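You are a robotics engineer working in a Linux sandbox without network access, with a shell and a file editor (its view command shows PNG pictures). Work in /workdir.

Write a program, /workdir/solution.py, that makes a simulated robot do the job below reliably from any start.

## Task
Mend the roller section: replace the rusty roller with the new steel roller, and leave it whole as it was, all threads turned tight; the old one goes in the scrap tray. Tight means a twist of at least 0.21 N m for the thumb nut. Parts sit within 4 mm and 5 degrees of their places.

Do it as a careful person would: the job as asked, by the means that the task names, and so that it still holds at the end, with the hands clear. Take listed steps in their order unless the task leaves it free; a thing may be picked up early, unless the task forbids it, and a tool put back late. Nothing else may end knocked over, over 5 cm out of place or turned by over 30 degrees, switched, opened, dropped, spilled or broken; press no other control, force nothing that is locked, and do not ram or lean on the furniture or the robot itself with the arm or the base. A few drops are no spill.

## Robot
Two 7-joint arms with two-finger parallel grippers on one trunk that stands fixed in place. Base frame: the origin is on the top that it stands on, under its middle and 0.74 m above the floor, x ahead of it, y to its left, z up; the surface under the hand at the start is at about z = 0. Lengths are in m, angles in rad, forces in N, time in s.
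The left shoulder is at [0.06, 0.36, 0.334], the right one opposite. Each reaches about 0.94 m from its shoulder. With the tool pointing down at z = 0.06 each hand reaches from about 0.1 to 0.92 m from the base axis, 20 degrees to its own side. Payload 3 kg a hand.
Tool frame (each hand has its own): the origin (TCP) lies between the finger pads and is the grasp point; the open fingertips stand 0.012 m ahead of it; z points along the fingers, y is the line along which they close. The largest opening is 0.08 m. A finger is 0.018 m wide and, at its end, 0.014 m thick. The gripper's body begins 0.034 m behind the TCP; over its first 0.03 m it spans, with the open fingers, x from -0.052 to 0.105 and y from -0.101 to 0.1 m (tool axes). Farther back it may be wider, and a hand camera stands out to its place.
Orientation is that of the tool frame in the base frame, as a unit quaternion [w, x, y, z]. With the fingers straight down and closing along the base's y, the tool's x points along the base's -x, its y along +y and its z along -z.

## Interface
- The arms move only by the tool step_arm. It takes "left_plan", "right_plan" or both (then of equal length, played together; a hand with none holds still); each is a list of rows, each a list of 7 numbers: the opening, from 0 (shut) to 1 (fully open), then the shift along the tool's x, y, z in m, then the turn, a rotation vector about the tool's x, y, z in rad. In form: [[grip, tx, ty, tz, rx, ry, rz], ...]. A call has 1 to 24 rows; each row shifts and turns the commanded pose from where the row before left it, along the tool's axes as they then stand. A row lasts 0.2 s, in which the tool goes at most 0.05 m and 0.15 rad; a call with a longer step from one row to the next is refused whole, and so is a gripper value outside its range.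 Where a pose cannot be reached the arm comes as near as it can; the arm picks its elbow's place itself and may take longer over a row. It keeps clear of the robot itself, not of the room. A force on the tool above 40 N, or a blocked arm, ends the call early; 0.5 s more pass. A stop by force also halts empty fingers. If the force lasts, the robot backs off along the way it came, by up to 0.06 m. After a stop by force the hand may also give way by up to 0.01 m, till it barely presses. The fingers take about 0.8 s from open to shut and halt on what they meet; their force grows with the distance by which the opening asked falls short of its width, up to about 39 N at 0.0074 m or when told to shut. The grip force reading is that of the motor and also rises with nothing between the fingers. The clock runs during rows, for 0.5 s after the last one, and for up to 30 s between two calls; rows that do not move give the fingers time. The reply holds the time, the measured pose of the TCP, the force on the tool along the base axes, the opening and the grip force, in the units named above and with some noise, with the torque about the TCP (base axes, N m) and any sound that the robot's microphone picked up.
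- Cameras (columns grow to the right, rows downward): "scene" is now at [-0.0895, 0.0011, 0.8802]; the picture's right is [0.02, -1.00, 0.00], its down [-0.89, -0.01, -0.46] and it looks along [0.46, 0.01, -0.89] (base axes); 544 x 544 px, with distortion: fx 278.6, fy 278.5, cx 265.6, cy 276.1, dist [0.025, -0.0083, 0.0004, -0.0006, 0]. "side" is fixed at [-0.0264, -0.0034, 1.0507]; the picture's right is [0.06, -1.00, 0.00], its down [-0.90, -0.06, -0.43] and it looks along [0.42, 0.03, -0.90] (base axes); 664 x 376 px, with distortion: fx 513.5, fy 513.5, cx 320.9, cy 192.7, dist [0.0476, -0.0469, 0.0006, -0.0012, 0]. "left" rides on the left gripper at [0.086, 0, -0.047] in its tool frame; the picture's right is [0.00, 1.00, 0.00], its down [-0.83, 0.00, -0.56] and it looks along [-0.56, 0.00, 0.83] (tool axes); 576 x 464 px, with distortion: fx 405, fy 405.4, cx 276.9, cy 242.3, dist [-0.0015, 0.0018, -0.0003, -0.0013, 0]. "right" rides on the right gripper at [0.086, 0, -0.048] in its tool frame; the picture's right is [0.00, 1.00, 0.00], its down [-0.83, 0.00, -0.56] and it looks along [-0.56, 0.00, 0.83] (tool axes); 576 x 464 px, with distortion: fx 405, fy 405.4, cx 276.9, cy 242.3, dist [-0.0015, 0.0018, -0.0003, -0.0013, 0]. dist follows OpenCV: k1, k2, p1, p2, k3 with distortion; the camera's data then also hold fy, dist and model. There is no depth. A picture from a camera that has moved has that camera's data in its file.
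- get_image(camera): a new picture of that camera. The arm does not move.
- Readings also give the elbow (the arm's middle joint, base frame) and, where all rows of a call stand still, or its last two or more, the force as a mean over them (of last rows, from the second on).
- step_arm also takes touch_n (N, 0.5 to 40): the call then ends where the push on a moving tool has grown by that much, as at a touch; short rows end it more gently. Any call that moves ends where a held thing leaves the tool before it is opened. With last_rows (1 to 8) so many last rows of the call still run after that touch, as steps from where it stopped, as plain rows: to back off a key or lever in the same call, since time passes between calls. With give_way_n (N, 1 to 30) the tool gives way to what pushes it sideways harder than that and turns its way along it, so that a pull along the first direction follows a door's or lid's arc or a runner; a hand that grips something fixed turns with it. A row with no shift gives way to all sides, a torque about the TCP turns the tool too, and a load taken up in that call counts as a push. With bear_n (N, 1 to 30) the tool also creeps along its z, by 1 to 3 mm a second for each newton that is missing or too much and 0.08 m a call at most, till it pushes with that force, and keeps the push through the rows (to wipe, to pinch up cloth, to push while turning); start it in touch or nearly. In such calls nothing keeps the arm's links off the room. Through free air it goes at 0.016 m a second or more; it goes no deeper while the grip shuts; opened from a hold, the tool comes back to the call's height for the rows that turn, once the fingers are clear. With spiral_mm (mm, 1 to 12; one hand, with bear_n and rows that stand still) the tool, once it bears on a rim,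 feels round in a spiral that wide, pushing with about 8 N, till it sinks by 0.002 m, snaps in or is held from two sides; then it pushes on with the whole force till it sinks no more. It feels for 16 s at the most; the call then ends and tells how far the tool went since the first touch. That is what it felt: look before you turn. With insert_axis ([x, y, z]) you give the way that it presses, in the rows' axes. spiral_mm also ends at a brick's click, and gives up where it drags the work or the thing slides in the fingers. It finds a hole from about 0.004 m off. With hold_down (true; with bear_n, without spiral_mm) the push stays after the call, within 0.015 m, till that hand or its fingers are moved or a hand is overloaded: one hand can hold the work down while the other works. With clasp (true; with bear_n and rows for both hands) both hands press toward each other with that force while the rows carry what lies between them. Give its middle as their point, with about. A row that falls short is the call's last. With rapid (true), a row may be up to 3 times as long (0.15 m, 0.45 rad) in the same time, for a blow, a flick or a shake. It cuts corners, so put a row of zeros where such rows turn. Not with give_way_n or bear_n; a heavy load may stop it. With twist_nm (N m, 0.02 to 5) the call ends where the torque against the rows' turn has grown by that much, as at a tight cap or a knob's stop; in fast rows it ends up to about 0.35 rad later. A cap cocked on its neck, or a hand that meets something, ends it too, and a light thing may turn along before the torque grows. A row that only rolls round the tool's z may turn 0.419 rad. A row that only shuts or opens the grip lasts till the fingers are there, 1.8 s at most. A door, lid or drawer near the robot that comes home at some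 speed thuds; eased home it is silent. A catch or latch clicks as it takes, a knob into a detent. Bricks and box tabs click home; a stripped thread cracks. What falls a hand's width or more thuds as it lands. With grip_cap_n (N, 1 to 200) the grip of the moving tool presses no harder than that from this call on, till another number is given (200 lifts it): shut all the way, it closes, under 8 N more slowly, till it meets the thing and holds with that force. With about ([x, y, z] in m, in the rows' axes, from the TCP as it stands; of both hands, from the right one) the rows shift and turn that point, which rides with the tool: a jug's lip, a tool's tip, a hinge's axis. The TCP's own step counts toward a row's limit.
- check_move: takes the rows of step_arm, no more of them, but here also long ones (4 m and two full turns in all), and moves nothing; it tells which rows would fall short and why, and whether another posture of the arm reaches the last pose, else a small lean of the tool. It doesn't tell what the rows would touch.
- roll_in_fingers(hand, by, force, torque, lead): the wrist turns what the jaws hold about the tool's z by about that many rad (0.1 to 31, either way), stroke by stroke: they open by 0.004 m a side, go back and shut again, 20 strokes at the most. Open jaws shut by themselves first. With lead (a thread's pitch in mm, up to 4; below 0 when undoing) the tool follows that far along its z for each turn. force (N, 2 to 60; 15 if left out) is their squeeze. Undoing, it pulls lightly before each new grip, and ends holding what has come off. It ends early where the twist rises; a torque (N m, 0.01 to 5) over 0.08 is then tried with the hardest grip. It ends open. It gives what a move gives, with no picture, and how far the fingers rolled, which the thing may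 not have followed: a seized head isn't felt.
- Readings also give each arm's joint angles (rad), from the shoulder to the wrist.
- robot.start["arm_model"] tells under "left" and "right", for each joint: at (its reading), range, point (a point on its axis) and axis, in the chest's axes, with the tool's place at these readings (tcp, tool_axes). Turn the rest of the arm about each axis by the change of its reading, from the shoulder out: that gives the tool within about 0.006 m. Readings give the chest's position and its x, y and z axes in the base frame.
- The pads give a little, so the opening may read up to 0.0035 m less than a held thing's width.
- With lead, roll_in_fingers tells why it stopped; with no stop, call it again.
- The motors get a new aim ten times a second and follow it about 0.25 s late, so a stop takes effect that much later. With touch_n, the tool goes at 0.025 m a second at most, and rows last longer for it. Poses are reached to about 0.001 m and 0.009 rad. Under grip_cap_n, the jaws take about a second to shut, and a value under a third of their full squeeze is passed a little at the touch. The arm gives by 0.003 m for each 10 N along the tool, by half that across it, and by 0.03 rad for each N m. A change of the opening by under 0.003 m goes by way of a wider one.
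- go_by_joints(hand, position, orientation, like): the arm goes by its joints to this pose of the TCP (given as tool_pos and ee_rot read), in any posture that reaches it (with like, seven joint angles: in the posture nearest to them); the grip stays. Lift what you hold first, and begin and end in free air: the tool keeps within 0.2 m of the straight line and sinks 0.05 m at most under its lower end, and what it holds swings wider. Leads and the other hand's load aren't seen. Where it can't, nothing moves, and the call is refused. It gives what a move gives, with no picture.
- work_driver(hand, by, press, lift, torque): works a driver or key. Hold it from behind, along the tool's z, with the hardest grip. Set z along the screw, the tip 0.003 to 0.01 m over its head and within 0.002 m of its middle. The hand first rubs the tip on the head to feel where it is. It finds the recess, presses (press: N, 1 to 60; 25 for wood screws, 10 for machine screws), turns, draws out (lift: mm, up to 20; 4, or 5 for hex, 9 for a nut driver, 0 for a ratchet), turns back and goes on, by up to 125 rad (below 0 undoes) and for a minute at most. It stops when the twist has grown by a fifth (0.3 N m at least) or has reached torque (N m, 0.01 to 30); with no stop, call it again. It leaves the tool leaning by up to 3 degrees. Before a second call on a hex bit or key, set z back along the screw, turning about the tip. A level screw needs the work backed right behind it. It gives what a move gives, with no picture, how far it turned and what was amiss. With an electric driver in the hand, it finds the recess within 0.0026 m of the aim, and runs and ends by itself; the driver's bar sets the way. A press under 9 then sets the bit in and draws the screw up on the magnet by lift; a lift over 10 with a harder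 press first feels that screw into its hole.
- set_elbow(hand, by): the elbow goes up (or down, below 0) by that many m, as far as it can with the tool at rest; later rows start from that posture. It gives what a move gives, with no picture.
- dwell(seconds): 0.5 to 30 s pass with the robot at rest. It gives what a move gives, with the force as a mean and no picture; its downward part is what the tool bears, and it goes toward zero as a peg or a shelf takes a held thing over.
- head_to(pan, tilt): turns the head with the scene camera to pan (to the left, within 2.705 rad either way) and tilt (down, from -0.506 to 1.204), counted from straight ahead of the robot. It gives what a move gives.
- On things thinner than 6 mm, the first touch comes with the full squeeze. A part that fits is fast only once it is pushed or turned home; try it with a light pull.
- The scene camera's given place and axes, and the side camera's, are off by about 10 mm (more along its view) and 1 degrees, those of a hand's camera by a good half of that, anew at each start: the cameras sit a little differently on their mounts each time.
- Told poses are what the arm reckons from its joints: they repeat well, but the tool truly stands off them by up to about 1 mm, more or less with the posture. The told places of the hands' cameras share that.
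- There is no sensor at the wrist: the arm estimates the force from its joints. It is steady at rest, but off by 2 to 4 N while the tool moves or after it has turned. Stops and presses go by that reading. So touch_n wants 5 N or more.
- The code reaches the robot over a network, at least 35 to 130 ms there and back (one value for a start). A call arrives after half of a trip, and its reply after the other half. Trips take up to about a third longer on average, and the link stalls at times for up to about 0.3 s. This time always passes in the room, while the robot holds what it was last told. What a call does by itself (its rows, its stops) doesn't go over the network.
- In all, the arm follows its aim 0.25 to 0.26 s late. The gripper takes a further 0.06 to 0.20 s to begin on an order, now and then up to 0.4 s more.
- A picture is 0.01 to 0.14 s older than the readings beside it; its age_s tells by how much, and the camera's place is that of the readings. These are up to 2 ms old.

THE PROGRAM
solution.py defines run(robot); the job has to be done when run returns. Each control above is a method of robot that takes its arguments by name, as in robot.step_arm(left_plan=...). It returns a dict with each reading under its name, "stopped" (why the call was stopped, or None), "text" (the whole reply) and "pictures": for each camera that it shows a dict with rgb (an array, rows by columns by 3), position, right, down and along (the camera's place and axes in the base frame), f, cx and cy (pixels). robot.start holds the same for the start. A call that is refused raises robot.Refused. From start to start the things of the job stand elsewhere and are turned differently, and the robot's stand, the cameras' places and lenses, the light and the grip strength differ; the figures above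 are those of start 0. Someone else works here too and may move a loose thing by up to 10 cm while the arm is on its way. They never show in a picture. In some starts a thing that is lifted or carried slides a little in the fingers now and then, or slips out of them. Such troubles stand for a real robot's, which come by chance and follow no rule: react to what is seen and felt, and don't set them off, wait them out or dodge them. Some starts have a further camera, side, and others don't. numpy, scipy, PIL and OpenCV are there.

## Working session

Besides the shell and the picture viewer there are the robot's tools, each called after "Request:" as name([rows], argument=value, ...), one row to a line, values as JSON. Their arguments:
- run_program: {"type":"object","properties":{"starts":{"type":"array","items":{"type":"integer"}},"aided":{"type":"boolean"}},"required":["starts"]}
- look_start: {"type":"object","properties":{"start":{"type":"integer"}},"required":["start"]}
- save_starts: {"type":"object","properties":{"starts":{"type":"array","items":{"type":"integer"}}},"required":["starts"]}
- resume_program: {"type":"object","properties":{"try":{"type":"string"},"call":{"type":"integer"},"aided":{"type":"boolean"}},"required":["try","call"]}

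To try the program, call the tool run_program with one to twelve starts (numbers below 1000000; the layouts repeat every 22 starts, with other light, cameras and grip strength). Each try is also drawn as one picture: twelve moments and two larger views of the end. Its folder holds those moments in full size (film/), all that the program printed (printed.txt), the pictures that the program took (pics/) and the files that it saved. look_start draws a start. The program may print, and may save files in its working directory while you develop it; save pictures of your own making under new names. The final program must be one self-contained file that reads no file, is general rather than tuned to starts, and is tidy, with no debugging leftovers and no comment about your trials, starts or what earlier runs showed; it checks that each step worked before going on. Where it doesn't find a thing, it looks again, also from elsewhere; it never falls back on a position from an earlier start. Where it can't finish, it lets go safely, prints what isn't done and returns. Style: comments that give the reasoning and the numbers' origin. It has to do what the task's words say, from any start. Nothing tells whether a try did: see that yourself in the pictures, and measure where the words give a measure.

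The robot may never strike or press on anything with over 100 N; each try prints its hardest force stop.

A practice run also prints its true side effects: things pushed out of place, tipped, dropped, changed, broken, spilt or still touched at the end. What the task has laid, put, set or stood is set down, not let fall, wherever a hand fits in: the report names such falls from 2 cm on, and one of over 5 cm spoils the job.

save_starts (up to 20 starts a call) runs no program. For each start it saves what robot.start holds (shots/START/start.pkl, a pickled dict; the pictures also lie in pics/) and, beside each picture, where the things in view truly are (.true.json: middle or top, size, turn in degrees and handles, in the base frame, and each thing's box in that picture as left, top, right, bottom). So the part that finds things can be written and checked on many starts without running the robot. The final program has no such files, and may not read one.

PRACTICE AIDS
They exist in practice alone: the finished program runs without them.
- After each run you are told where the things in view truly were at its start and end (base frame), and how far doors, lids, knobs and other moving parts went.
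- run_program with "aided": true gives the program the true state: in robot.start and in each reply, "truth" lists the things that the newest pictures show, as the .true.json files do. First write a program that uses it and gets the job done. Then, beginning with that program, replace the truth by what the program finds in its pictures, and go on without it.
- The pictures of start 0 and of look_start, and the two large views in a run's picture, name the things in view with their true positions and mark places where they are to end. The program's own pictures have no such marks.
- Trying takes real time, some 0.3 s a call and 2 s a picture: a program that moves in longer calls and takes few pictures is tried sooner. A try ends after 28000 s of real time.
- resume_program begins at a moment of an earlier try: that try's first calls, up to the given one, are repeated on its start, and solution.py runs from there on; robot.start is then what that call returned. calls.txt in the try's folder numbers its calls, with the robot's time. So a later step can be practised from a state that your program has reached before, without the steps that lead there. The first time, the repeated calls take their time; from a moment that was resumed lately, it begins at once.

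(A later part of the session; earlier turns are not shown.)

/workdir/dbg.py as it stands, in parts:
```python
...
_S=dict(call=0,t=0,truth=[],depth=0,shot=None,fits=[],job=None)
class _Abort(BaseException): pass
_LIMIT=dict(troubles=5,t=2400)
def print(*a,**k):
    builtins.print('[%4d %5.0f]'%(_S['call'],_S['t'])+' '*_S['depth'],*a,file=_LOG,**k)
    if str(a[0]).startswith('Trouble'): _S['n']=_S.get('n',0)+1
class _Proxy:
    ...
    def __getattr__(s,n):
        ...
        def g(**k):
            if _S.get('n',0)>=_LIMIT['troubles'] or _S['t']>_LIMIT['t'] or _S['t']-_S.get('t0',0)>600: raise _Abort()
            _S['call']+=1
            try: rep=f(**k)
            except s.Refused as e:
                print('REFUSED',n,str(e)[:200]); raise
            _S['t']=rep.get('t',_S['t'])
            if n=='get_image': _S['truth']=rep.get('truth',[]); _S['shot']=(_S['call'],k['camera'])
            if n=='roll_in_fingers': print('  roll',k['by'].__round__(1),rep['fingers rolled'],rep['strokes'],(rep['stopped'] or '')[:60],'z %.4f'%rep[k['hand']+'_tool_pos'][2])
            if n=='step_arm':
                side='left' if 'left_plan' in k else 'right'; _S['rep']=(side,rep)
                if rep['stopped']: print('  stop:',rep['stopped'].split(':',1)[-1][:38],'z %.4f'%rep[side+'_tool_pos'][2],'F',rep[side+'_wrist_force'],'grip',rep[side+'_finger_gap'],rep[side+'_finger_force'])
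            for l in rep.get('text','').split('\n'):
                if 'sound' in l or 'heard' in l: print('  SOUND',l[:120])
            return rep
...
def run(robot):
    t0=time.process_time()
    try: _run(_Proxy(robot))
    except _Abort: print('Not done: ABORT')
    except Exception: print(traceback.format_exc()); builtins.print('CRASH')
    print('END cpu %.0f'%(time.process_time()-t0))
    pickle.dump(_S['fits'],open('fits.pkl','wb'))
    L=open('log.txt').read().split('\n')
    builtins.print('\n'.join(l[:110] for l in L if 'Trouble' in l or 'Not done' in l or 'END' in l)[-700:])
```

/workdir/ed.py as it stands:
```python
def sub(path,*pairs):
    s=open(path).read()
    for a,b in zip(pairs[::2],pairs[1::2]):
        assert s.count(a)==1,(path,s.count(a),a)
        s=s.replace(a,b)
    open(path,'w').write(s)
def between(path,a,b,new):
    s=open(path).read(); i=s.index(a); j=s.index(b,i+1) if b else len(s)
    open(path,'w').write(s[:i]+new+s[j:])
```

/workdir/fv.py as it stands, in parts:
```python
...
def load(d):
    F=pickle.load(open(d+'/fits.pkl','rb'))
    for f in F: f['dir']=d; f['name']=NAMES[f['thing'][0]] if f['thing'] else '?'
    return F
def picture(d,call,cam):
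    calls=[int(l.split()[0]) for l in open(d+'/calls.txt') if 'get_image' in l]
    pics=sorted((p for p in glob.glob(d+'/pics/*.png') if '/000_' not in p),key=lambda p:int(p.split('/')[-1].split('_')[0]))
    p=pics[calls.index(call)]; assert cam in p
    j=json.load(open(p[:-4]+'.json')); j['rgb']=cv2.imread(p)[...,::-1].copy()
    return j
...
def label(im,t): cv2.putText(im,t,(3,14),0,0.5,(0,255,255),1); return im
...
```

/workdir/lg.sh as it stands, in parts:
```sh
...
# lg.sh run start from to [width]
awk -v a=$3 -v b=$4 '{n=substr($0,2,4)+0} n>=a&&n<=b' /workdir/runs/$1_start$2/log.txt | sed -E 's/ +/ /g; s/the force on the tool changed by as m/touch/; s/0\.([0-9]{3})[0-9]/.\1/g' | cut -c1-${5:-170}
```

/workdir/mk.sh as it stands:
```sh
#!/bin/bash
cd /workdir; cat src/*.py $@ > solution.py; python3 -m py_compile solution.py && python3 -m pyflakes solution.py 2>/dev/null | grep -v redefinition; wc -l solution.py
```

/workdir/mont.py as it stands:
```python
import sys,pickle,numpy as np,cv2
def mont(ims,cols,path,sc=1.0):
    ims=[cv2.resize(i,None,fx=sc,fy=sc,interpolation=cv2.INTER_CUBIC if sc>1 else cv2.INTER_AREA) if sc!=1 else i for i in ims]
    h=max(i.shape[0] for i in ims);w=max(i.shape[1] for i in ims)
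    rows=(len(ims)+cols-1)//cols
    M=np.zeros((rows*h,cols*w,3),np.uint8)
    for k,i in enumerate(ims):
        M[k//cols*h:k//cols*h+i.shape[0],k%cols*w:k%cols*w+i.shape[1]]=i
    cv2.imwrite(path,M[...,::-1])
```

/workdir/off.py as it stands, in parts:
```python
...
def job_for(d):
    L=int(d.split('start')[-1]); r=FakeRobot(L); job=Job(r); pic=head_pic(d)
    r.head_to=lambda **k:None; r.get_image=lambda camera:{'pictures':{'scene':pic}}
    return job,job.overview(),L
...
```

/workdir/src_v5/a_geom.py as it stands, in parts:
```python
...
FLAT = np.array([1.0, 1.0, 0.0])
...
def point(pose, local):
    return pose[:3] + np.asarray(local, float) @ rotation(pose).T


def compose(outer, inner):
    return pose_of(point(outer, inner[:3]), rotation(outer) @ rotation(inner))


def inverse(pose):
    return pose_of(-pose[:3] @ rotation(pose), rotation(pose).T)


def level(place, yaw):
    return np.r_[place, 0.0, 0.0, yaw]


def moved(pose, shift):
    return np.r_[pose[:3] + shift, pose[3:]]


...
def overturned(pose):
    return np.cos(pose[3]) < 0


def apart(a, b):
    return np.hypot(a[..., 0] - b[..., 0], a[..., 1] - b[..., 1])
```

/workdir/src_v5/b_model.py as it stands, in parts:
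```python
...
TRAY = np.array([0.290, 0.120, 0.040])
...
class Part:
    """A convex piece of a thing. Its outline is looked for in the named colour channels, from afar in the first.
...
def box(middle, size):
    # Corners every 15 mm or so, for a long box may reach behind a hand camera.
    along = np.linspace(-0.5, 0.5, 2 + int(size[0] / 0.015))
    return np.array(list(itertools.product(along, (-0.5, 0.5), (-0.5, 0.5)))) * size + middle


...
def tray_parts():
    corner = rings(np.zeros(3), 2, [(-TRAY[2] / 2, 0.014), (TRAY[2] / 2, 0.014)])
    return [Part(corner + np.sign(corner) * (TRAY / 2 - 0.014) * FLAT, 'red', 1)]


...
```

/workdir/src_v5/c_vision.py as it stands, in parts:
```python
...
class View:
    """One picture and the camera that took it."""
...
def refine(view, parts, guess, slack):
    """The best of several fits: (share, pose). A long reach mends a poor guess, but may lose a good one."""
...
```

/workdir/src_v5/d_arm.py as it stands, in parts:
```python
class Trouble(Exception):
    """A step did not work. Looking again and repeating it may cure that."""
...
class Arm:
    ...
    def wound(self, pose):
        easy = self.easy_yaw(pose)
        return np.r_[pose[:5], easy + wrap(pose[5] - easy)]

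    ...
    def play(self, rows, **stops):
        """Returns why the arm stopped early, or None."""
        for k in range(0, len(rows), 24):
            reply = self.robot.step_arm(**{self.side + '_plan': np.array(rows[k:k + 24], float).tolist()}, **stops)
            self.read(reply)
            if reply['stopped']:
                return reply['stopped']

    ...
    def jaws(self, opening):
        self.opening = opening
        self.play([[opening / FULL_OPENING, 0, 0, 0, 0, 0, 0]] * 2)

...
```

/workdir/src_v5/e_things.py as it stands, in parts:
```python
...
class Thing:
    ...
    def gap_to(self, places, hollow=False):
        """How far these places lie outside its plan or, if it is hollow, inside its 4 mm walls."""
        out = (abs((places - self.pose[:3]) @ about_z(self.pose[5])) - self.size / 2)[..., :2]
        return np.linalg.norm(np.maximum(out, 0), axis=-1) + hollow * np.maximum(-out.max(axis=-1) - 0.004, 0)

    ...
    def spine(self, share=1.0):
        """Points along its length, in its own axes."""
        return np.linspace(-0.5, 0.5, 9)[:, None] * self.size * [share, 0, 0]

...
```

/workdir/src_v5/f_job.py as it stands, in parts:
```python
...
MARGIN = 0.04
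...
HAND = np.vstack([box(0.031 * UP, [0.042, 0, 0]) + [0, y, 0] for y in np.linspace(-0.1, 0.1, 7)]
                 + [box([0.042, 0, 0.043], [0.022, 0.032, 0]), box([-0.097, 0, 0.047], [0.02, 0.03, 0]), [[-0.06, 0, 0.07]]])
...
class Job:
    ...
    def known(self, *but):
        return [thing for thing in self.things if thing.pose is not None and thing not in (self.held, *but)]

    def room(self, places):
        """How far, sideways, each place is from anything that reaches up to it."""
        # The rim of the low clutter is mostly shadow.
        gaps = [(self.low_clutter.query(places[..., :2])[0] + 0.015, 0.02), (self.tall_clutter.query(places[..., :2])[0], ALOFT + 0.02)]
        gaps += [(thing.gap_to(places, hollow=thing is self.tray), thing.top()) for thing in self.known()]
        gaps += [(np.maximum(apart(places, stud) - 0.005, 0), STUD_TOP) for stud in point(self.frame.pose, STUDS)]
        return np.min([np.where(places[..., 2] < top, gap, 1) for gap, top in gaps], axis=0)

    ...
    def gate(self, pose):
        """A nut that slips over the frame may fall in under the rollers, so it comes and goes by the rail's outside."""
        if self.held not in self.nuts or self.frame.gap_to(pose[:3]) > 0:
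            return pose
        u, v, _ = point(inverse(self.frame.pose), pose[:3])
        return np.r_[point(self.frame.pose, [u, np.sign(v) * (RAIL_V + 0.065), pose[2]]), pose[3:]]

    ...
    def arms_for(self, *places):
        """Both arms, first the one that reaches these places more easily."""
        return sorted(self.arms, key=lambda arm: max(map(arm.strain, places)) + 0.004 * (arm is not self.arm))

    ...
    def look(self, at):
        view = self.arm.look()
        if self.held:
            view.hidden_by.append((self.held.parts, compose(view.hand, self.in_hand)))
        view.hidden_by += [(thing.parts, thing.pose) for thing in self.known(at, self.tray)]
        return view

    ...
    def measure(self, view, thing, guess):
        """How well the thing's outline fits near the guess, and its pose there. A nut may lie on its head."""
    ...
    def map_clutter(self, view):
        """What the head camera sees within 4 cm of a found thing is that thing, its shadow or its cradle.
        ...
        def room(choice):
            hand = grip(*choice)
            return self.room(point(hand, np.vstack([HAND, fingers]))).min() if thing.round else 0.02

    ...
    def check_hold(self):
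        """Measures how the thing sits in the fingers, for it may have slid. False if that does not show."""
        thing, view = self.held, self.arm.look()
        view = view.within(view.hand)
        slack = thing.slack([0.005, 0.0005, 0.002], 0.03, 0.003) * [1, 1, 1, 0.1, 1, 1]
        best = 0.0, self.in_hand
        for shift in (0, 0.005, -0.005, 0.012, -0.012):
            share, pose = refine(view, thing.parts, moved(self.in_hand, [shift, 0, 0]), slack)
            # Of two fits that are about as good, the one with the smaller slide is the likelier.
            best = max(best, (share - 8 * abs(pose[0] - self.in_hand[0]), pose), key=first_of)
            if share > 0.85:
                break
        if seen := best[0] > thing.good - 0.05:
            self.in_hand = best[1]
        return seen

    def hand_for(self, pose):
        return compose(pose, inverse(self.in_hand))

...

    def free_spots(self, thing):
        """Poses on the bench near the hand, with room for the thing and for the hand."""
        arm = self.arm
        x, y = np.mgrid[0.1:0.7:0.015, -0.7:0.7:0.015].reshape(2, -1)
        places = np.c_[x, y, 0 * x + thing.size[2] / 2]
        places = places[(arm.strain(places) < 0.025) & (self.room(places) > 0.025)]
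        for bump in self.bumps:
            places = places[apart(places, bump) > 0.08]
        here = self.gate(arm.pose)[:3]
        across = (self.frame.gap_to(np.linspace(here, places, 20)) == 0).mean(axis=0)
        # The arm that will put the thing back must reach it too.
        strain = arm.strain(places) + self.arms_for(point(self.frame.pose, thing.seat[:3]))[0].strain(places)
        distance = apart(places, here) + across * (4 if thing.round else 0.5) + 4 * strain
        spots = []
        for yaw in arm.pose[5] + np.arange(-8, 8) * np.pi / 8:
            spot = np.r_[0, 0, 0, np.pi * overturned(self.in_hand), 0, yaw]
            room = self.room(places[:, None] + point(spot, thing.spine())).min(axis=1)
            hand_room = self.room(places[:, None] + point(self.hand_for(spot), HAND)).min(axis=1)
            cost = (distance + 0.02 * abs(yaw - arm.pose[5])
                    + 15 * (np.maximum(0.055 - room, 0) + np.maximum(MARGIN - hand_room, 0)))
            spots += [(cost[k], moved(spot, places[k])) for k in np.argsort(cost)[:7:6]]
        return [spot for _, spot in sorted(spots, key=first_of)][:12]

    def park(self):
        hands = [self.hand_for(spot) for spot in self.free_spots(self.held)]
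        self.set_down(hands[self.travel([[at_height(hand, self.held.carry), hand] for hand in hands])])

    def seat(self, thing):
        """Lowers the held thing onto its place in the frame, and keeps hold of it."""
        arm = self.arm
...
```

View /workdir/v/a.png

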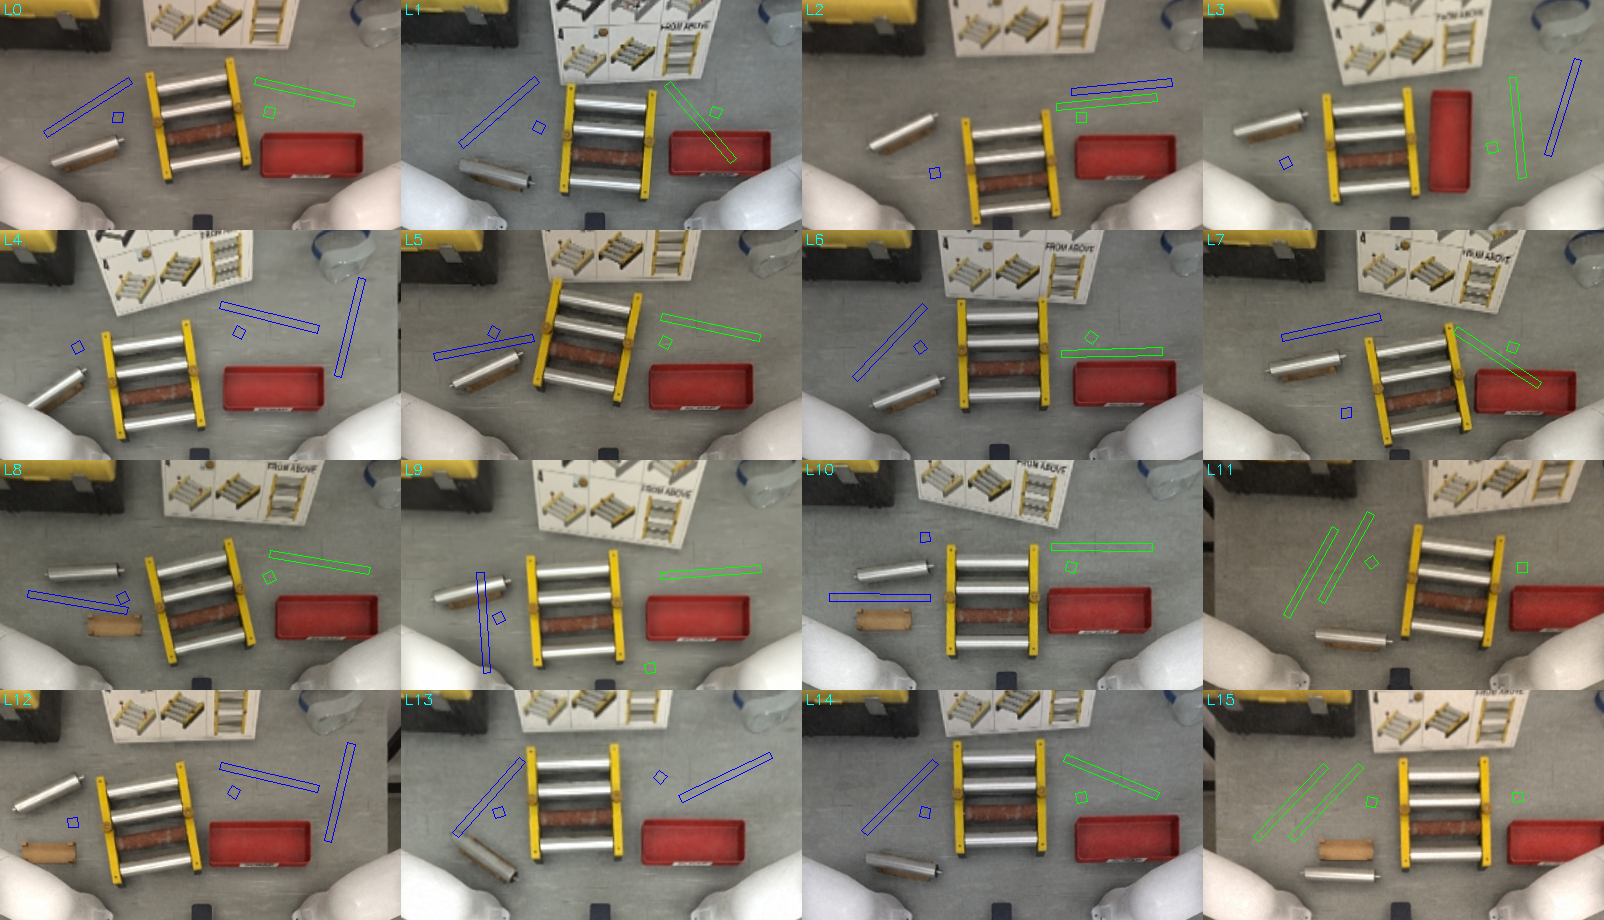

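```bash
cd /workdir; cat > /tmp/e.py <<'EOF'
import sys; sys.path.insert(0,'/workdir')
from ed import *
J='/workdir/src/f_job.py'
between(J,"    def free_spots(self, thing):","    def park(self):",'''    def free_spots(self, thing):
        """Poses on the bench near the hand, with room for the thing and for the hand."""
        arm = self.arm
        x, y = np.mgrid[0.1:0.7:0.015, -0.7:0.7:0.015].reshape(2, -1)
        places = np.c_[x, y, 0 * x]
        places = places[(arm.strain(places) < 0.025) & (self.room(places) > 0.025) & (self.tray.gap_to(places) > 0)]
        for bump in self.bumps:
            places = places[apart(places, bump) > 0.08]
        here = self.gate(arm.pose)[:3]
        across = (self.frame.gap_to(np.linspace(here, places, 20)) == 0).mean(axis=0)
        # The arm that will put the thing back must reach it too.
        strain = arm.strain(places) + self.arms_for(point(self.frame.pose, thing.seat[:3]))[0].strain(places)
        distance = apart(places, here) + across * (4 if thing.round else 0.5) + 4 * strain

        def crowding(places, points, wanted):
            lack = np.maximum(wanted - self.room(places[:, None] + points).min(axis=1), 0)
            return 15 * lack + 1500 * lack ** 2

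        spots = []
        for yaw in arm.pose[5] + np.arange(-8, 8) * np.pi / 8:
            spot = np.r_[0, 0, thing.size[2] / 2, np.pi * overturned(self.in_hand), 0, yaw]
            # The open fingers' knuckles stand out 47 mm to each side.
            cost = distance + 0.02 * abs(yaw - arm.pose[5]) + crowding(places, point(spot, thing.spine()) * FLAT, 0.055)
            best = np.argsort(cost)[:400]
            cost = cost[best] + crowding(places[best], point(self.hand_for(spot), HAND), MARGIN)
            spots += [(cost[k], moved(spot, places[best[k]])) for k in np.argsort(cost)[:7:6]]
        return [spot for _, spot in sorted(spots, key=first_of)][:12]

''')
sub(J,"for thing in self.known(at, self.tray)]","for thing in self.known(at)]",
'''        for shift in (0, 0.005, -0.005, 0.012, -0.012):
            share, pose = refine(view, thing.parts, moved(self.in_hand, [shift, 0, 0]), slack)
''','''        slides = [(0, 0), (0.005, 0), (-0.005, 0), (0.012, 0), (-0.012, 0)]
        for shift, droop in slides + [(0, droop) for droop in (0.1, -0.1, 0.2, 0.3) if not thing.round]:
            share, pose = refine(view, thing.parts, compose(np.r_[shift, 0, 0, 0, droop, 0], self.in_hand), slack)
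''',
'''"""Measures how the thing sits in the fingers, for it may have slid. False''','''"""Measures how the thing sits in the fingers, for it may have slid or drooped. False''')
B='/workdir/src/b_model.py'
sub(B,"    return [Part(corner + np.sign(corner) * (TRAY / 2 - 0.014) * FLAT, 'red', 1)]",
'''    walls = [box([0, side * (TRAY[1] / 2 - 0.002), 0], [TRAY[0] - 0.028, 0.004, TRAY[2]]) for side in (-1, 1)]
    walls += [box([side * (TRAY[0] / 2 - 0.002), 0, 0], [0.004, TRAY[1] - 0.028, TRAY[2]]) for side in (-1, 1)]
    return [Part(corner + np.sign(corner) * (TRAY / 2 - 0.014) * FLAT, 'red', 1, solid=False), *map(Part, walls)]''')
EOF
python3 /tmp/e.py; cat > t36.py <<'EOF'
from off import *
d='runs/035_start203'; F=load(d); job,view,L=job_for(d)
seen=set()
for f in F:
    if f['by']=='refine' and f['shot'][0] in (343,350) and f['shot'] not in seen:
        seen.add(f['shot']); f['by']='check_hold'
        v=View(picture(d,*f['shot']),f['mount']); v.hand=compose(v.told,f['in_camera'])
        v.hidden_by.append(([Part(box([0,s*(f['gap']/2+0.016),0.011],[0.026,0.03,0.05])) for s in (-1,1)],v.hand))
        job.arm=job.arms[0]; job.arm.look=lambda:v; job.held=job.old; job.in_hand=f['in_hand']
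        t=time.time(); print(job.check_hold(),job.in_hand,time.time()-t)
    if f['shot'][0] in (379,382,385) and f['shot'] not in seen:
        seen.add(f['shot'])
        for t,p in zip(job.things,f['poses']): t.pose=p
        job.tray.pose=level([0.254,-0.265,0.02],np.pi/2) if f['shot'][0]!=382 else job.tray.pose
        job.held=None; job.idle=f['idle']; job.map_clutter(view)
        v=View(picture(d,*f['shot']),f['mount']); v.hand=compose(v.told,f['in_camera']); job.arm.look=lambda:v
        print(f['shot'],job.measure(job.look(job.old),job.old,level([.336,-.251,.017],1.577)))
EOF
python3 t36.py; time python3 t35.py
```

```text
L 0 | l 58 44 25 d11 | r 57 42 10 d13 | r 61 48 68 d24 | l 59 47 68 d23
L 1 | l 55 46 25 d23 | r 63 46 57 d13 | r 55 66 75 d25 | l 52 47 77 d62
L 2 | l 55 45 13 d18 | r 75 46 72 d11 | r 62 46 87 d52 | l 36 44 58 d64
L 3 | r 65 40 37 d15 | l 58 53 13 d24 | l 58 96 48 d32 | r 53 46 97 d69
L 4 | r 94 50 58 d19 | r 53 36  6 d18 | r 64 46 57 d37 | r 44 44 12 d67
L 5 | l 58 57 29 d14 | r 55 41 18 d15 | r 63 40 88 d50 | l 38 42 65 d59
L 6 | l 63 45 37 d16 | r 76 44 70 d16 | r 55 40 41 d25 | l 51 29 17 d59
L 7 | l 56 46 13 d19 | r 70 40 71 d12 | r 53 34 43 d61 | l 47 42 58 d68
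L 8 | r 56 50 41 d28 | l 60 42 15 d12 | l 50 41 57 d27 | r 57 46 30 d70
L 9 | r 53 42 19 d11 | l 69 39 40 d20 | l 60 47 28 d31 | r 39 32  5 d69
L10 | r 55 48 42 d24 | l 56 43 25 d19 | l 44 50 72 d29 | r 48 85 14 d60
L11 | l 50 17 16 d15 | l 90 39 72 d17 | l 55 72 19 d45 | l 54 99 25 d32
L12 | r 82 49 56 d17 | r 60 44 26 d13 | r 55 48 73 d35 | r 45 54 11 d65
L13 | r 96 41 79 d17 | r 79 41 70 d12 | r 58 42 83 d34 | r 42 39  8 d65
L14 | l 55 53 23 d13 | r 81 52 80 d12 | r 59 60 31 d20 | l 58 88 54 d23
L15 | l 65 37 31 d13 | l 57 40 59 d13 | l 55 76 83 d47 | l 53 86 31 d35Traceback (most recent call last):
  File "/workdir/t36.py", line 16, in <module>
    v=View(picture(d,*f['shot']),f['mount']); v.hand=compose(v.told,f['in_camera']); job.arm.look=lambda:v
                                                                                     ^^^^^^^^^^^^
AttributeError: 'NoneType' object has no attribute 'look' and no __dict__ for setting new attributes

real	2m35.116s
user	4m49.418s
sys	0m4.610s
```

View /workdir/v/a.png

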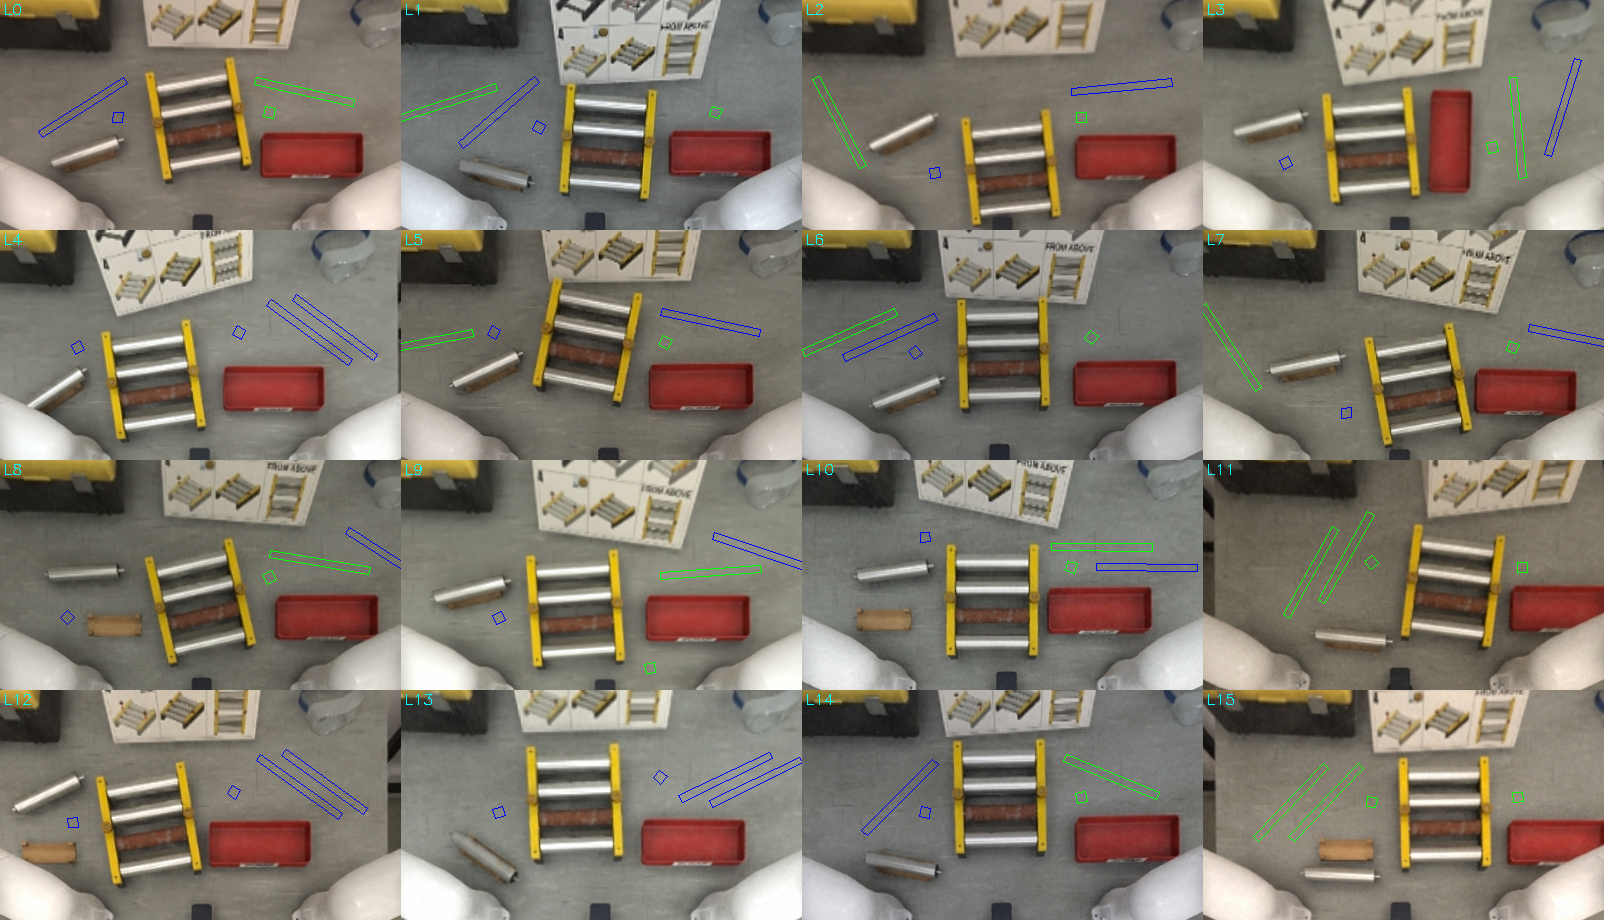

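```bash
cd /workdir; sed -i "s/if f\['by'\]=='refine' and f\['shot'\]\[0\] in (343,350)/if f['shot'][0] in (343,350)/" t36.py; time python3 t36.py
```

```text
True [ 0.0349 -0.0002 -0.0131 -0.      0.1838  0.0017] 1.0244851112365723
True [ 0.035  -0.0002 -0.0126 -0.      0.1795  0.0015] 0.8820168972015381
(379, 'left') (np.float64(0.9550601786147287), array([ 0.3358, -0.2514,  0.0199,  0.    ,  0.0002,  1.5821]))
(382, 'left') (0.0, array([ 0.3422, -0.2462,  0.0116, -0.    ,  0.0005,  1.5802]))
(385, 'left') (np.float64(0.9289175285699536), array([ 0.3353, -0.2515,  0.0199, -0.    , -0.0003,  1.5817]))
real	0m4.341s
user	0m4.763s
sys	0m0.351s
```

```bash
cd /workdir; cat > stress.py <<'EOF'

# ---- practice-only stress: lets the load go in mid-carry, once in a step
_LIMIT.update(troubles=40,t=7000,step=900)
_RNG=np.random.default_rng()
_KINDS=dict(nut=0.8,keeper=0.6,roller=1.0)
_go0=Arm.go
def _go_drop(self,*way,step=0.04,rate=0.14):
    job=_S['job']
    if job.held and step==0.025 and _S.get('dropped')!=_S['t0']:
        _S['dropped']=_S['t0']
        if _RNG.random()<_KINDS[job.held.name.split()[-1]]:
            rows=self.rows([self.wound(p) for p in way],step,rate)
            length=np.cumsum([np.linalg.norm(r[1:4])+0.004 for r in rows]); k=int(np.searchsorted(length,_RNG.random()*length[-1]))
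            head,rows=rows[:max(k-12,0)],rows[max(k-12,0):k]+[[(self.gap+0.01)/0.08,*r[1:]] for r in (rows+[[0]*7]*4)[k:k+4]]
            if head: self.play(head)
            self.play(rows); self.jaws(0)
            print('=== DROP',job.held.name,'hand',self.pose.round(3),'uv',point(inverse(job.frame.pose),self.pose[:3]).round(3))
            raise Trouble('forced drop')
    return _go0(self,*way,step=step,rate=rate)
Arm.go=_go_drop
EOF
python3 - <<'EOF'
from ed import *
sub('dbg.py',"_LIMIT=dict(troubles=5,t=2400)","_LIMIT=dict(troubles=6,t=2600,step=600)","_S['t']-_S.get('t0',0)>600","_S['t']-_S.get('t0',0)>_LIMIT['step']",
"                if 'sound' in l or 'heard' in l: print('  SOUND',l[:120])","                if 'sound' in l or 'heard' in l or (n=='step_arm' and ('short' in l or 'reach' in l)): print('  SAYS',l[:160])",
"if 'Trouble' in l or 'Not done'","if 'Trouble' in l and 'forced' not in l or 'Not done'")
EOF
./mk.sh dbg.py stress.py
```

```text
1566 solution.py
```

Request:
run_program(starts=[214,215,216,217,218,219], aided=true)

```text
start 214: the program ran to its end; ended at 607 s after 320 calls; force stops 5, the hardest at 46 N; side effects: none; picture: runs/036_start214/film.png
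truly, at the start (base frame, m): roller section frame middle [0.251, 0.037, 0.039], turned -89.0 degrees; steel roller middle [0.139, 0.035, 0.045], turned -89.0 degrees; steel roller middle [0.417, 0.256, 0.02], turned -12.0 degrees; steel roller middle [0.289, 0.037, 0.045], turned -89.0 degrees; steel roller middle [0.364, 0.038, 0.045], turned -89.0 degrees; yellow keeper bar middle [0.249, 0.151, 0.057], turned -89.0 degrees; yellow keeper bar middle [0.253, -0.077, 0.057], turned -89.0 degrees; thumb nut middle [0.249, 0.151, 0.072], turned -89.0 degrees; thumb nut middle [0.253, -0.077, 0.072], turned -89.0 degrees; rusty roller middle [0.214, 0.036, 0.045], turned -89.0 degrees; scrap tray top [0.265, -0.265, 0.004], turned -90.0 degrees; tool box lid middle [0.689, 0.52, 0.167], turned to -0.0 degrees (shut 0.0, open 105.0); leaflet middle [0.697, 0.015, 0.133], turned -90.0 degrees; safety goggles middle [0.68, -0.47, 0.037], turned -65.0 degrees; roller cradle middle [0.25, 0.36, 0.01], turned -90.0 degrees; tool box middle [0.69, 0.52, 0.062], turned -92.0 degrees
truly, at the end (base frame, m): roller section frame middle [0.251, 0.037, 0.039], turned -89.0 degrees; steel roller middle [0.139, 0.035, 0.045], turned -89.0 degrees; steel roller middle [0.417, 0.256, 0.02], turned -12.0 degrees; steel roller middle [0.289, 0.037, 0.045], turned -89.0 degrees; steel roller middle [0.364, 0.038, 0.045], turned -89.0 degrees; yellow keeper bar middle [0.249, 0.151, 0.057], turned -89.0 degrees; yellow keeper bar middle [0.317, -0.101, 0.018], turned -89.0 degrees; thumb nut middle [0.263, 0.236, 0.008], turned -173.0 degrees; thumb nut middle [0.251, -0.104, 0.008], turned 152.0 degrees; rusty roller middle [0.214, 0.036, 0.045], turned -89.0 degrees; scrap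 tray top [0.265, -0.266, 0.004], turned -90.0 degrees
truly, parts that move: tool box lid turns from 0 (shut) to 105 (open) degrees: -0 at the start, -0 to -0 on the way, -0 at the end
[ 249   486] Trouble: the left arm stopped in row 1 (left hand): the force on the tool passed its limit at 46 
[ 270   524] Trouble: the left arm stopped in row 1 (left hand): the force on the tool passed its limit at 44 
[ 282   537] Trouble: the left arm stopped in row 1 (left hand): the force on the tool passed its limit at 43 
[ 301   576] Trouble: the left arm stopped in row 9 (left hand): the force on the tool passed its limit at 40 
[ 313   589] Trouble: the left arm stopped in row 1 (left hand): the force on the tool passed its limit at 44 
[ 320   606] Not done: g the keeper, g the keeper, g the rusty roller, g the new roller, g the keeper, g the k
[ 320   606] END cpu 70

start 215: the program ran to its end; ended at 3188 s after 1295 calls; force stops 0; side effects: none; picture: runs/036_start215/film.png
truly, at the start (base frame, m): roller section frame middle [0.282, -0.134, 0.039], turned -88.0 degrees; steel roller middle [0.17, -0.138, 0.045], turned -88.0 degrees; steel roller middle [0.158, 0.145, 0.028], turned -120.0 degrees; steel roller middle [0.32, -0.133, 0.045], turned -88.0 degrees; steel roller middle [0.395, -0.131, 0.045], turned -88.0 degrees; yellow keeper bar middle [0.279, -0.02, 0.057], turned -88.0 degrees; yellow keeper bar middle [0.286, -0.248, 0.057], turned -88.0 degrees; thumb nut middle [0.279, -0.02, 0.072], turned -88.0 degrees; thumb nut middle [0.286, -0.248, 0.072], turned -88.0 degrees; rusty roller middle [0.245, -0.136, 0.045], turned -88.0 degrees; scrap tray top [0.265, -0.465, 0.004], turned -90.0 degrees; leaflet middle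 [0.665, -0.235, 0.133], turned -98.0 degrees; scrap tray middle [0.265, -0.465, 0.02], turned -90.0 degrees; tool box lid middle [0.689, 0.32, 0.167], turned to -0.0 degrees (shut 0.0, open 105.0)
truly, at the end (base frame, m): roller section frame middle [0.282, -0.134, 0.039], turned -88.0 degrees; steel roller middle [0.17, -0.138, 0.045], turned -88.0 degrees; steel roller middle [0.158, 0.145, 0.028], turned -120.0 degrees; steel roller middle [0.32, -0.133, 0.045], turned -88.0 degrees; steel roller middle [0.395, -0.131, 0.045], turned -88.0 degrees; yellow keeper bar middle [0.415, 0.342, 0.007], turned -157.0 degrees; yellow keeper bar middle [0.415, 0.169, 0.007], turned -133.0 degrees; thumb nut middle [0.388, 0.071, 0.008], turned -155.0 degrees; thumb nut middle [0.414, -0.331, 0.008], turned 92.0 degrees; rusty roller middle [0.258, -0.188, 0.053], turned -89.0 degrees; scrap tray top [0.265, -0.465, 0.004], turned -90.0 degrees
truly, parts that move: tool box lid turns from 0 (shut) to 105 (open) degrees: -0 at the start, -0 to -0 on the way, -0 at the end
[ 603  1257] Trouble: the rusty roller was not found.
[ 779  1745] Trouble: the rusty roller was not found.
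[ 950  2222] Trouble: the rusty roller was not found.
[1122  2701] Trouble: the rusty roller was not found.
[1288  3165] Trouble: the rusty roller was not found.
[1295  3188] Not done: g the rusty roller, g the new roller, g the keeper, g the keeper, g the thumb nut, g th
[1295  3188] END cpu 1055

start 216: the program ran to its end; ended at 740 s after 397 calls; force stops 0; side effects: none; picture: runs/036_start216/film.png
truly, at the start (base frame, m): roller section frame middle [0.317, -0.029, 0.039], turned -95.0 degrees; steel roller middle [0.205, -0.02, 0.045], turned -95.0 degrees; steel roller middle [0.265, 0.291, 0.028], turned -74.0 degrees; steel roller middle [0.354, -0.032, 0.045], turned -95.0 degrees; steel roller middle [0.429, -0.038, 0.045], turned -95.0 degrees; yellow keeper bar middle [0.326, 0.085, 0.057], turned -95.0 degrees; yellow keeper bar middle [0.308, -0.142, 0.057], turned -95.0 degrees; thumb nut middle [0.326, 0.085, 0.072], turned -95.0 degrees; thumb nut middle [0.308, -0.142, 0.072], turned -95.0 degrees; rusty roller middle [0.279, -0.026, 0.045], turned -95.0 degrees; scrap tray top [0.265, -0.365, 0.004], turned -90.0 degrees; leaflet middle [0.615, -0.144, 0.133], turned -88.0 degrees; tool box lid middle [0.689, 0.42, 0.167], turned to -0.0 degrees (shut 0.0, open 105.0); scrap tray middle [0.265, -0.365, 0.02], turned -90.0 degrees; safety goggles middle [0.68, -0.57, 0.037], turned -65.0 degrees; tool box middle [0.69, 0.42, 0.062], turned -92.0 degrees
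truly, at the end (base frame, m): roller section frame middle [0.317, -0.029, 0.039], turned -95.0 degrees; steel roller middle [0.205, -0.02, 0.045], turned -95.0 degrees; steel roller middle [0.265, 0.291, 0.028], turned -74.0 degrees; steel roller middle [0.354, -0.032, 0.045], turned -95.0 degrees; steel roller middle [0.429, -0.038, 0.045], turned -95.0 degrees; yellow keeper bar middle [0.346, 0.138, 0.021], turned -104.0 degrees; yellow keeper bar middle [0.308, -0.142, 0.057], turned -95.0 degrees; thumb nut middle [0.333, 0.145, 0.008], turned -147.0 degrees; thumb nut middle [0.375, -0.283, 0.008], turned -7.0 degrees; rusty roller middle [0.279, -0.026, 0.045], turned -95.0 degrees; scrap tray top [0.265, -0.365, 0.004], turned -90.0 degrees
truly, parts that move: tool box lid turns from 0 (shut) to 105 (open) degrees: -0 at the start, -0 to -0 on the way, -0 at the end
[ 297   576] Trouble: the hand met something on its way to the keeper.
[ 327   631] Trouble: the hand met something on its way to the keeper.
[ 347   657] Trouble: the hand met something on its way to the keeper.
[ 371   702] Trouble: the hand met something on its way to the keeper.
[ 390   722] Trouble: the hand met something on its way to the keeper.
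[ 397   740] Not done: g the keeper, g the keeper, g the rusty roller, g the new roller, g the keeper, g the k
[ 397   740] END cpu 82

start 217: the program ran to its end; ended at 2739 s after 1269 calls; force stops 0; side effects: none; picture: runs/036_start217/film.png
truly, at the start (base frame, m): roller section frame middle [0.23, 0.064, 0.039], turned -85.0 degrees; steel roller middle [0.118, 0.054, 0.045], turned -85.0 degrees; steel roller middle [0.455, 0.361, 0.02], turned 43.0 degrees; steel roller middle [0.267, 0.067, 0.045], turned -85.0 degrees; steel roller middle [0.342, 0.074, 0.045], turned -85.0 degrees; yellow keeper bar middle [0.219, 0.177, 0.057], turned -85.0 degrees; yellow keeper bar middle [0.24, -0.05, 0.057], turned -85.0 degrees; thumb nut middle [0.219, 0.177, 0.072], turned -85.0 degrees; thumb nut middle [0.24, -0.05, 0.072], turned -85.0 degrees; rusty roller middle [0.192, 0.06, 0.045], turned -85.0 degrees; scrap tray top [0.265, -0.265, 0.004], turned -90.0 degrees; leaflet middle [0.658, -0.033, 0.133], turned -84.0 degrees; tool box lid middle [0.689, 0.52, 0.167], turned to -0.0 degrees (shut 0.0, open 105.0); scrap tray middle [0.265, -0.265, 0.02], turned -90.0 degrees; safety goggles middle [0.68, -0.47, 0.037], turned -65.0 degrees; roller cradle middle [0.25, 0.36, 0.01], turned -90.0 degrees
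truly, at the end (base frame, m): roller section frame middle [0.23, 0.064, 0.039], turned -85.0 degrees; steel roller middle [0.118, 0.053, 0.045], turned -85.0 degrees; steel roller middle [0.455, 0.361, 0.02], turned 43.0 degrees; steel roller middle [0.267, 0.067, 0.045], turned -85.0 degrees; steel roller middle [0.342, 0.074, 0.045], turned -85.0 degrees; yellow keeper bar middle [0.423, -0.221, 0.007], turned -31.0 degrees; yellow keeper bar middle [0.409, 0.142, 0.048], turned -50.0 degrees; thumb nut middle [0.341, 0.367, 0.008], turned -155.0 degrees; thumb nut middle [0.4, -0.16, 0.008], turned -88.0 degrees; rusty roller middle [0.192, 0.06, 0.045], turned -85.0 degrees; scrap tray top [0.265, -0.265, 0.004], turned -90.0 degrees
truly, parts that move: tool box lid turns from 0 (shut) to 105 (open) degrees: -0 at the start, -0 to -0 on the way, -0 at the end
[ 219   388] Trouble: the right arm does not reach there.
[ 579  1146] Trouble: the keeper was not found.
[ 749  1536] Trouble: the keeper was not found.
[ 915  1909] Trouble: the keeper was not found.
[1103  2353] Trouble: the keeper was not found.
[1263  2720] Trouble: the keeper was not found.
[1269  2739] Not done: g the keeper, g the rusty roller, g the new roller, g the keeper, g the keeper, g the t
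[1269  2739] END cpu 771

start 218: the program ran to its end; ended at 1772 s after 843 calls; force stops 0; side effects: none; picture: runs/036_start218/film.png
truly, at the start (base frame, m): roller section frame middle [0.344, 0.066, 0.039], turned -94.0 degrees; steel roller middle [0.231, 0.073, 0.045], turned -94.0 degrees; steel roller middle [0.398, 0.338, 0.02], turned -116.0 degrees; steel roller middle [0.381, 0.063, 0.045], turned -94.0 degrees; steel roller middle [0.456, 0.058, 0.045], turned -94.0 degrees; yellow keeper bar middle [0.351, 0.179, 0.057], turned -94.0 degrees; yellow keeper bar middle [0.336, -0.048, 0.057], turned -94.0 degrees; thumb nut middle [0.351, 0.179, 0.072], turned -94.0 degrees; thumb nut middle [0.336, -0.048, 0.072], turned -94.0 degrees; rusty roller middle [0.306, 0.068, 0.045], turned -94.0 degrees; scrap tray top [0.265, -0.265, 0.004], turned -90.0 degrees; leaflet middle [0.616, -0.054, 0.133], turned -90.0 degrees; tool box lid middle [0.689, 0.52, 0.167], turned to -0.0 degrees (shut 0.0, open 105.0); tool box middle [0.69, 0.52, 0.062], turned -92.0 degrees; roller cradle middle [0.25, 0.36, 0.01], turned -90.0 degrees; safety goggles middle [0.68, -0.47, 0.037], turned -65.0 degrees
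truly, at the end (base frame, m): roller section frame middle [0.344, 0.066, 0.039], turned -94.0 degrees; steel roller middle [0.231, 0.073, 0.045], turned -94.0 degrees; steel roller middle [0.398, 0.338, 0.02], turned -116.0 degrees; steel roller middle [0.381, 0.063, 0.045], turned -94.0 degrees; steel roller middle [0.456, 0.058, 0.045], turned -94.0 degrees; yellow keeper bar middle [0.351, 0.179, 0.057], turned -94.0 degrees; yellow keeper bar middle [0.336, -0.048, 0.057], turned -94.0 degrees; thumb nut middle [0.351, 0.179, 0.072], turned -94.0 degrees; thumb nut middle [0.414, -0.12, 0.015], turned 142.0 degrees; rusty roller middle [0.306, 0.068, 0.045], turned -94.0 degrees; scrap tray top [0.265, -0.265, 0.004], turned -90.0 degrees
truly, parts that move: tool box lid turns from 0 (shut) to 105 (open) degrees: -0 at the start, -0 to -0 on the way, -0 at the end
[ 239   513] Trouble: the thumb nut was not found.
[ 377   803] Trouble: the thumb nut was not found.
[ 533  1119] Trouble: the thumb nut was not found.
[ 670  1402] Trouble: the thumb nut was not found.
[ 836  1754] Trouble: the thumb nut was not found.
[ 843  1772] Not done: g the thumb nut, g the thumb nut, g the keeper, g the keeper, g the rusty roller, g the
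[ 843  1772] END cpu 340

start 219: the program ran to its end; ended at 2786 s after 1203 calls; force stops 0; side effects: none; picture: runs/036_start219/film.png
truly, at the start (base frame, m): roller section frame middle [0.394, -0.027, 0.039], turned -91.0 degrees; steel roller middle [0.281, -0.024, 0.045], turned -91.0 degrees; steel roller middle [0.136, 0.16, 0.02], turned -90.0 degrees; steel roller middle [0.431, -0.027, 0.045], turned -91.0 degrees; steel roller middle [0.506, -0.029, 0.045], turned -91.0 degrees; yellow keeper bar middle [0.396, 0.087, 0.057], turned -91.0 degrees; yellow keeper bar middle [0.391, -0.14, 0.057], turned -91.0 degrees; thumb nut middle [0.396, 0.087, 0.072], turned -91.0 degrees; thumb nut middle [0.391, -0.14, 0.072], turned -91.0 degrees; rusty roller middle [0.356, -0.026, 0.045], turned -91.0 degrees; scrap tray top [0.265, -0.365, 0.004], turned -90.0 degrees; tool box lid middle [0.689, 0.42, 0.167], turned to -0.0 degrees (shut 0.0, open 105.0); scrap tray middle [0.265, -0.365, 0.02], turned -90.0 degrees; leaflet middle [0.684, -0.108, 0.133], turned -86.0 degrees; safety goggles middle [0.68, -0.57, 0.037], turned -65.0 degrees; tool box middle [0.69, 0.42, 0.062], turned -92.0 degrees
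truly, at the end (base frame, m): roller section frame middle [0.394, -0.027, 0.039], turned -91.0 degrees; steel roller middle [0.281, -0.024, 0.045], turned -91.0 degrees; steel roller middle [0.136, 0.16, 0.02], turned -90.0 degrees; steel roller middle [0.431, -0.027, 0.045], turned -91.0 degrees; steel roller middle [0.506, -0.029, 0.045], turned -91.0 degrees; yellow keeper bar middle [0.396, 0.087, 0.057], turned -91.0 degrees; yellow keeper bar middle [0.221, 0.013, 0.05], turned -44.0 degrees; thumb nut middle [0.46, 0.275, 0.008], turned -140.0 degrees; thumb nut middle [0.452, -0.227, 0.008], turned -168.0 degrees; rusty roller middle [0.356, -0.026, 0.045], turned -91.0 degrees; scrap tray top [0.265, -0.365, 0.004], turned -90.0 degrees
truly, parts that move: tool box lid turns from 0 (shut) to 105 (open) degrees: -0 at the start, -0 to -0 on the way, -0 at the end
[ 439   960] Trouble: the keeper was not found.
[ 628  1404] Trouble: the keeper was not found.
[ 807  1822] Trouble: the keeper was not found.
[1007  2306] Trouble: the keeper was not found.
[1197  2767] Trouble: the keeper was not found.
[1203  2786] Not done: g the keeper, g the keeper, g the rusty roller, g the new roller, g the keeper, g the k
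[1203  2786] END cpu 909
```

```bash
cd /workdir; for s in 214 215 216 217 218 219; do echo "-- $s"; grep -E "=== DROP|turn_over" runs/036_start$s/log.txt | sed -E 's/ +/ /g' | cut -c1-130; done; cat > t37.py <<'EOF'
"""t37.py RUN_start:call ... pictures at or after those calls"""
from fv import *
ims=[]
for a in sys.argv[1:]:
    d,c=a.split(':'); d='runs/'+d
    calls=[int(l.split()[0]) for l in open(d+'/calls.txt') if 'get_image' in l]
    pics=sorted((p for p in glob.glob(d+'/pics/*.png') if '/000_' not in p),key=lambda p:int(p.split('/')[-1].split('_')[0]))
    k=next(k for k,x in enumerate(calls) if x>=int(c)); ims.append(label(cv2.imread(pics[k])[...,::-1].copy(),'%s %d'%(d[5:],calls[k])))
mont(ims,3 if len(ims)!=4 else 2,'v/a.png',0.8)
EOF
```

```text
-- 214
[ 131 280] === DROP thumb nut hand [ 0.272 0.248 0.065 -0.002 -0.004 3.32 ] uv [0.025 0.211 0.065]
[ 199 418] === DROP thumb nut hand [ 0.272 -0.148 0.065 0.004 0.001 0.559] uv [ 0.018 -0.186 0.065]
[ 233 458] === DROP keeper hand [ 0.39 -0.152 0.115 -0.003 -0.007 0.843] uv [ 0.136 -0.191 0.115]
-- 215
[ 128 288] === DROP thumb nut hand [ 0.336 -0.334 0.065 0.003 0.001 -2.156] uv [ 0.048 -0.201 0.066]
[ 188 402] === DROP thumb nut hand [ 0.429 0.11 0.064 -0.003 0.003 0.57 ] uv [0.154 0.24 0.065]
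[ 222 446] === DROP keeper hand [ 0.355 -0.101 0.115 -0.005 -0.005 -0.36 ] uv [0.074 0.031 0.115]
[ 268 522] === DROP keeper hand [ 0.359 -0.064 0.115 -0.003 -0.009 -0.309] uv [0.079 0.068 0.115]
[ 314 600] === DROP keeper hand [ 0.392 0.011 0.116 0.004 0.001 -0.468] uv [0.114 0.142 0.116]
[ 388 712] === DROP keeper hand [ 0.418 0.328 0.115 0.003 0.007 -1.155] uv [0.15 0.458 0.115]
[ 439 802] === DROP rusty roller hand [ 0.26 -0.264 0.125 0.004 0.001 -1.568] uv [-0.025 -0.129 0.125]
-- 216
[ 130 284] === DROP thumb nut hand [ 0.304 -0.208 0.084 0.004 -0.001 0.503] uv [ 0.001 -0.18 0.085]
[ 166 334] === DROP thumb nut hand [ 0.392 -0.29 0.066 -0.002 -0.002 -0.076] uv [ 0.096 -0.254 0.066]
[ 243 504] === DROP thumb nut hand [0.348 0.164 0.066 0. 0. 4.18 ] uv [0.015 0.195 0.066]
[ 275 549] === DROP keeper hand [ 0.377 0.207 0.115 -0.001 0.006 -0.474] uv [0.04 0.24 0.115]
-- 217
[ 263 478] === DROP keeper hand [ 0.363 -0.048 0.116 0.002 0.006 0.775] uv [ 0.123 -0.124 0.116]
[ 312 576] === DROP keeper hand [ 0.368 -0.039 0.115 0.002 -0.001 0.823] uv [ 0.128 -0.115 0.115]
[ 362 678] === DROP keeper hand [ 0.443 -0.293 0.114 -0.003 -0.001 1.119] uv [ 0.18 -0.375 0.115]
[ 405 752] === DROP keeper hand [ 0.371 0.226 0.114 0.003 -0.005 0.607] uv [0.156 0.149 0.115]
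-- 218
[ 119 266] === DROP thumb nut hand [ 0.332 -0.113 0.084 0.001 0.002 0.637] uv [ 0. -0.179 0.084]
-- 219
[ 143 311] === DROP thumb nut hand [ 0.409 -0.239 0.065 -0.001 0.004 -3.485] uv [ 0.021 -0.211 0.065]
[ 239 488] === DROP keeper hand [ 0.319 0.093 0.115 -0.001 -0.002 0.726] uv [-0.077 0.119 0.115]
```

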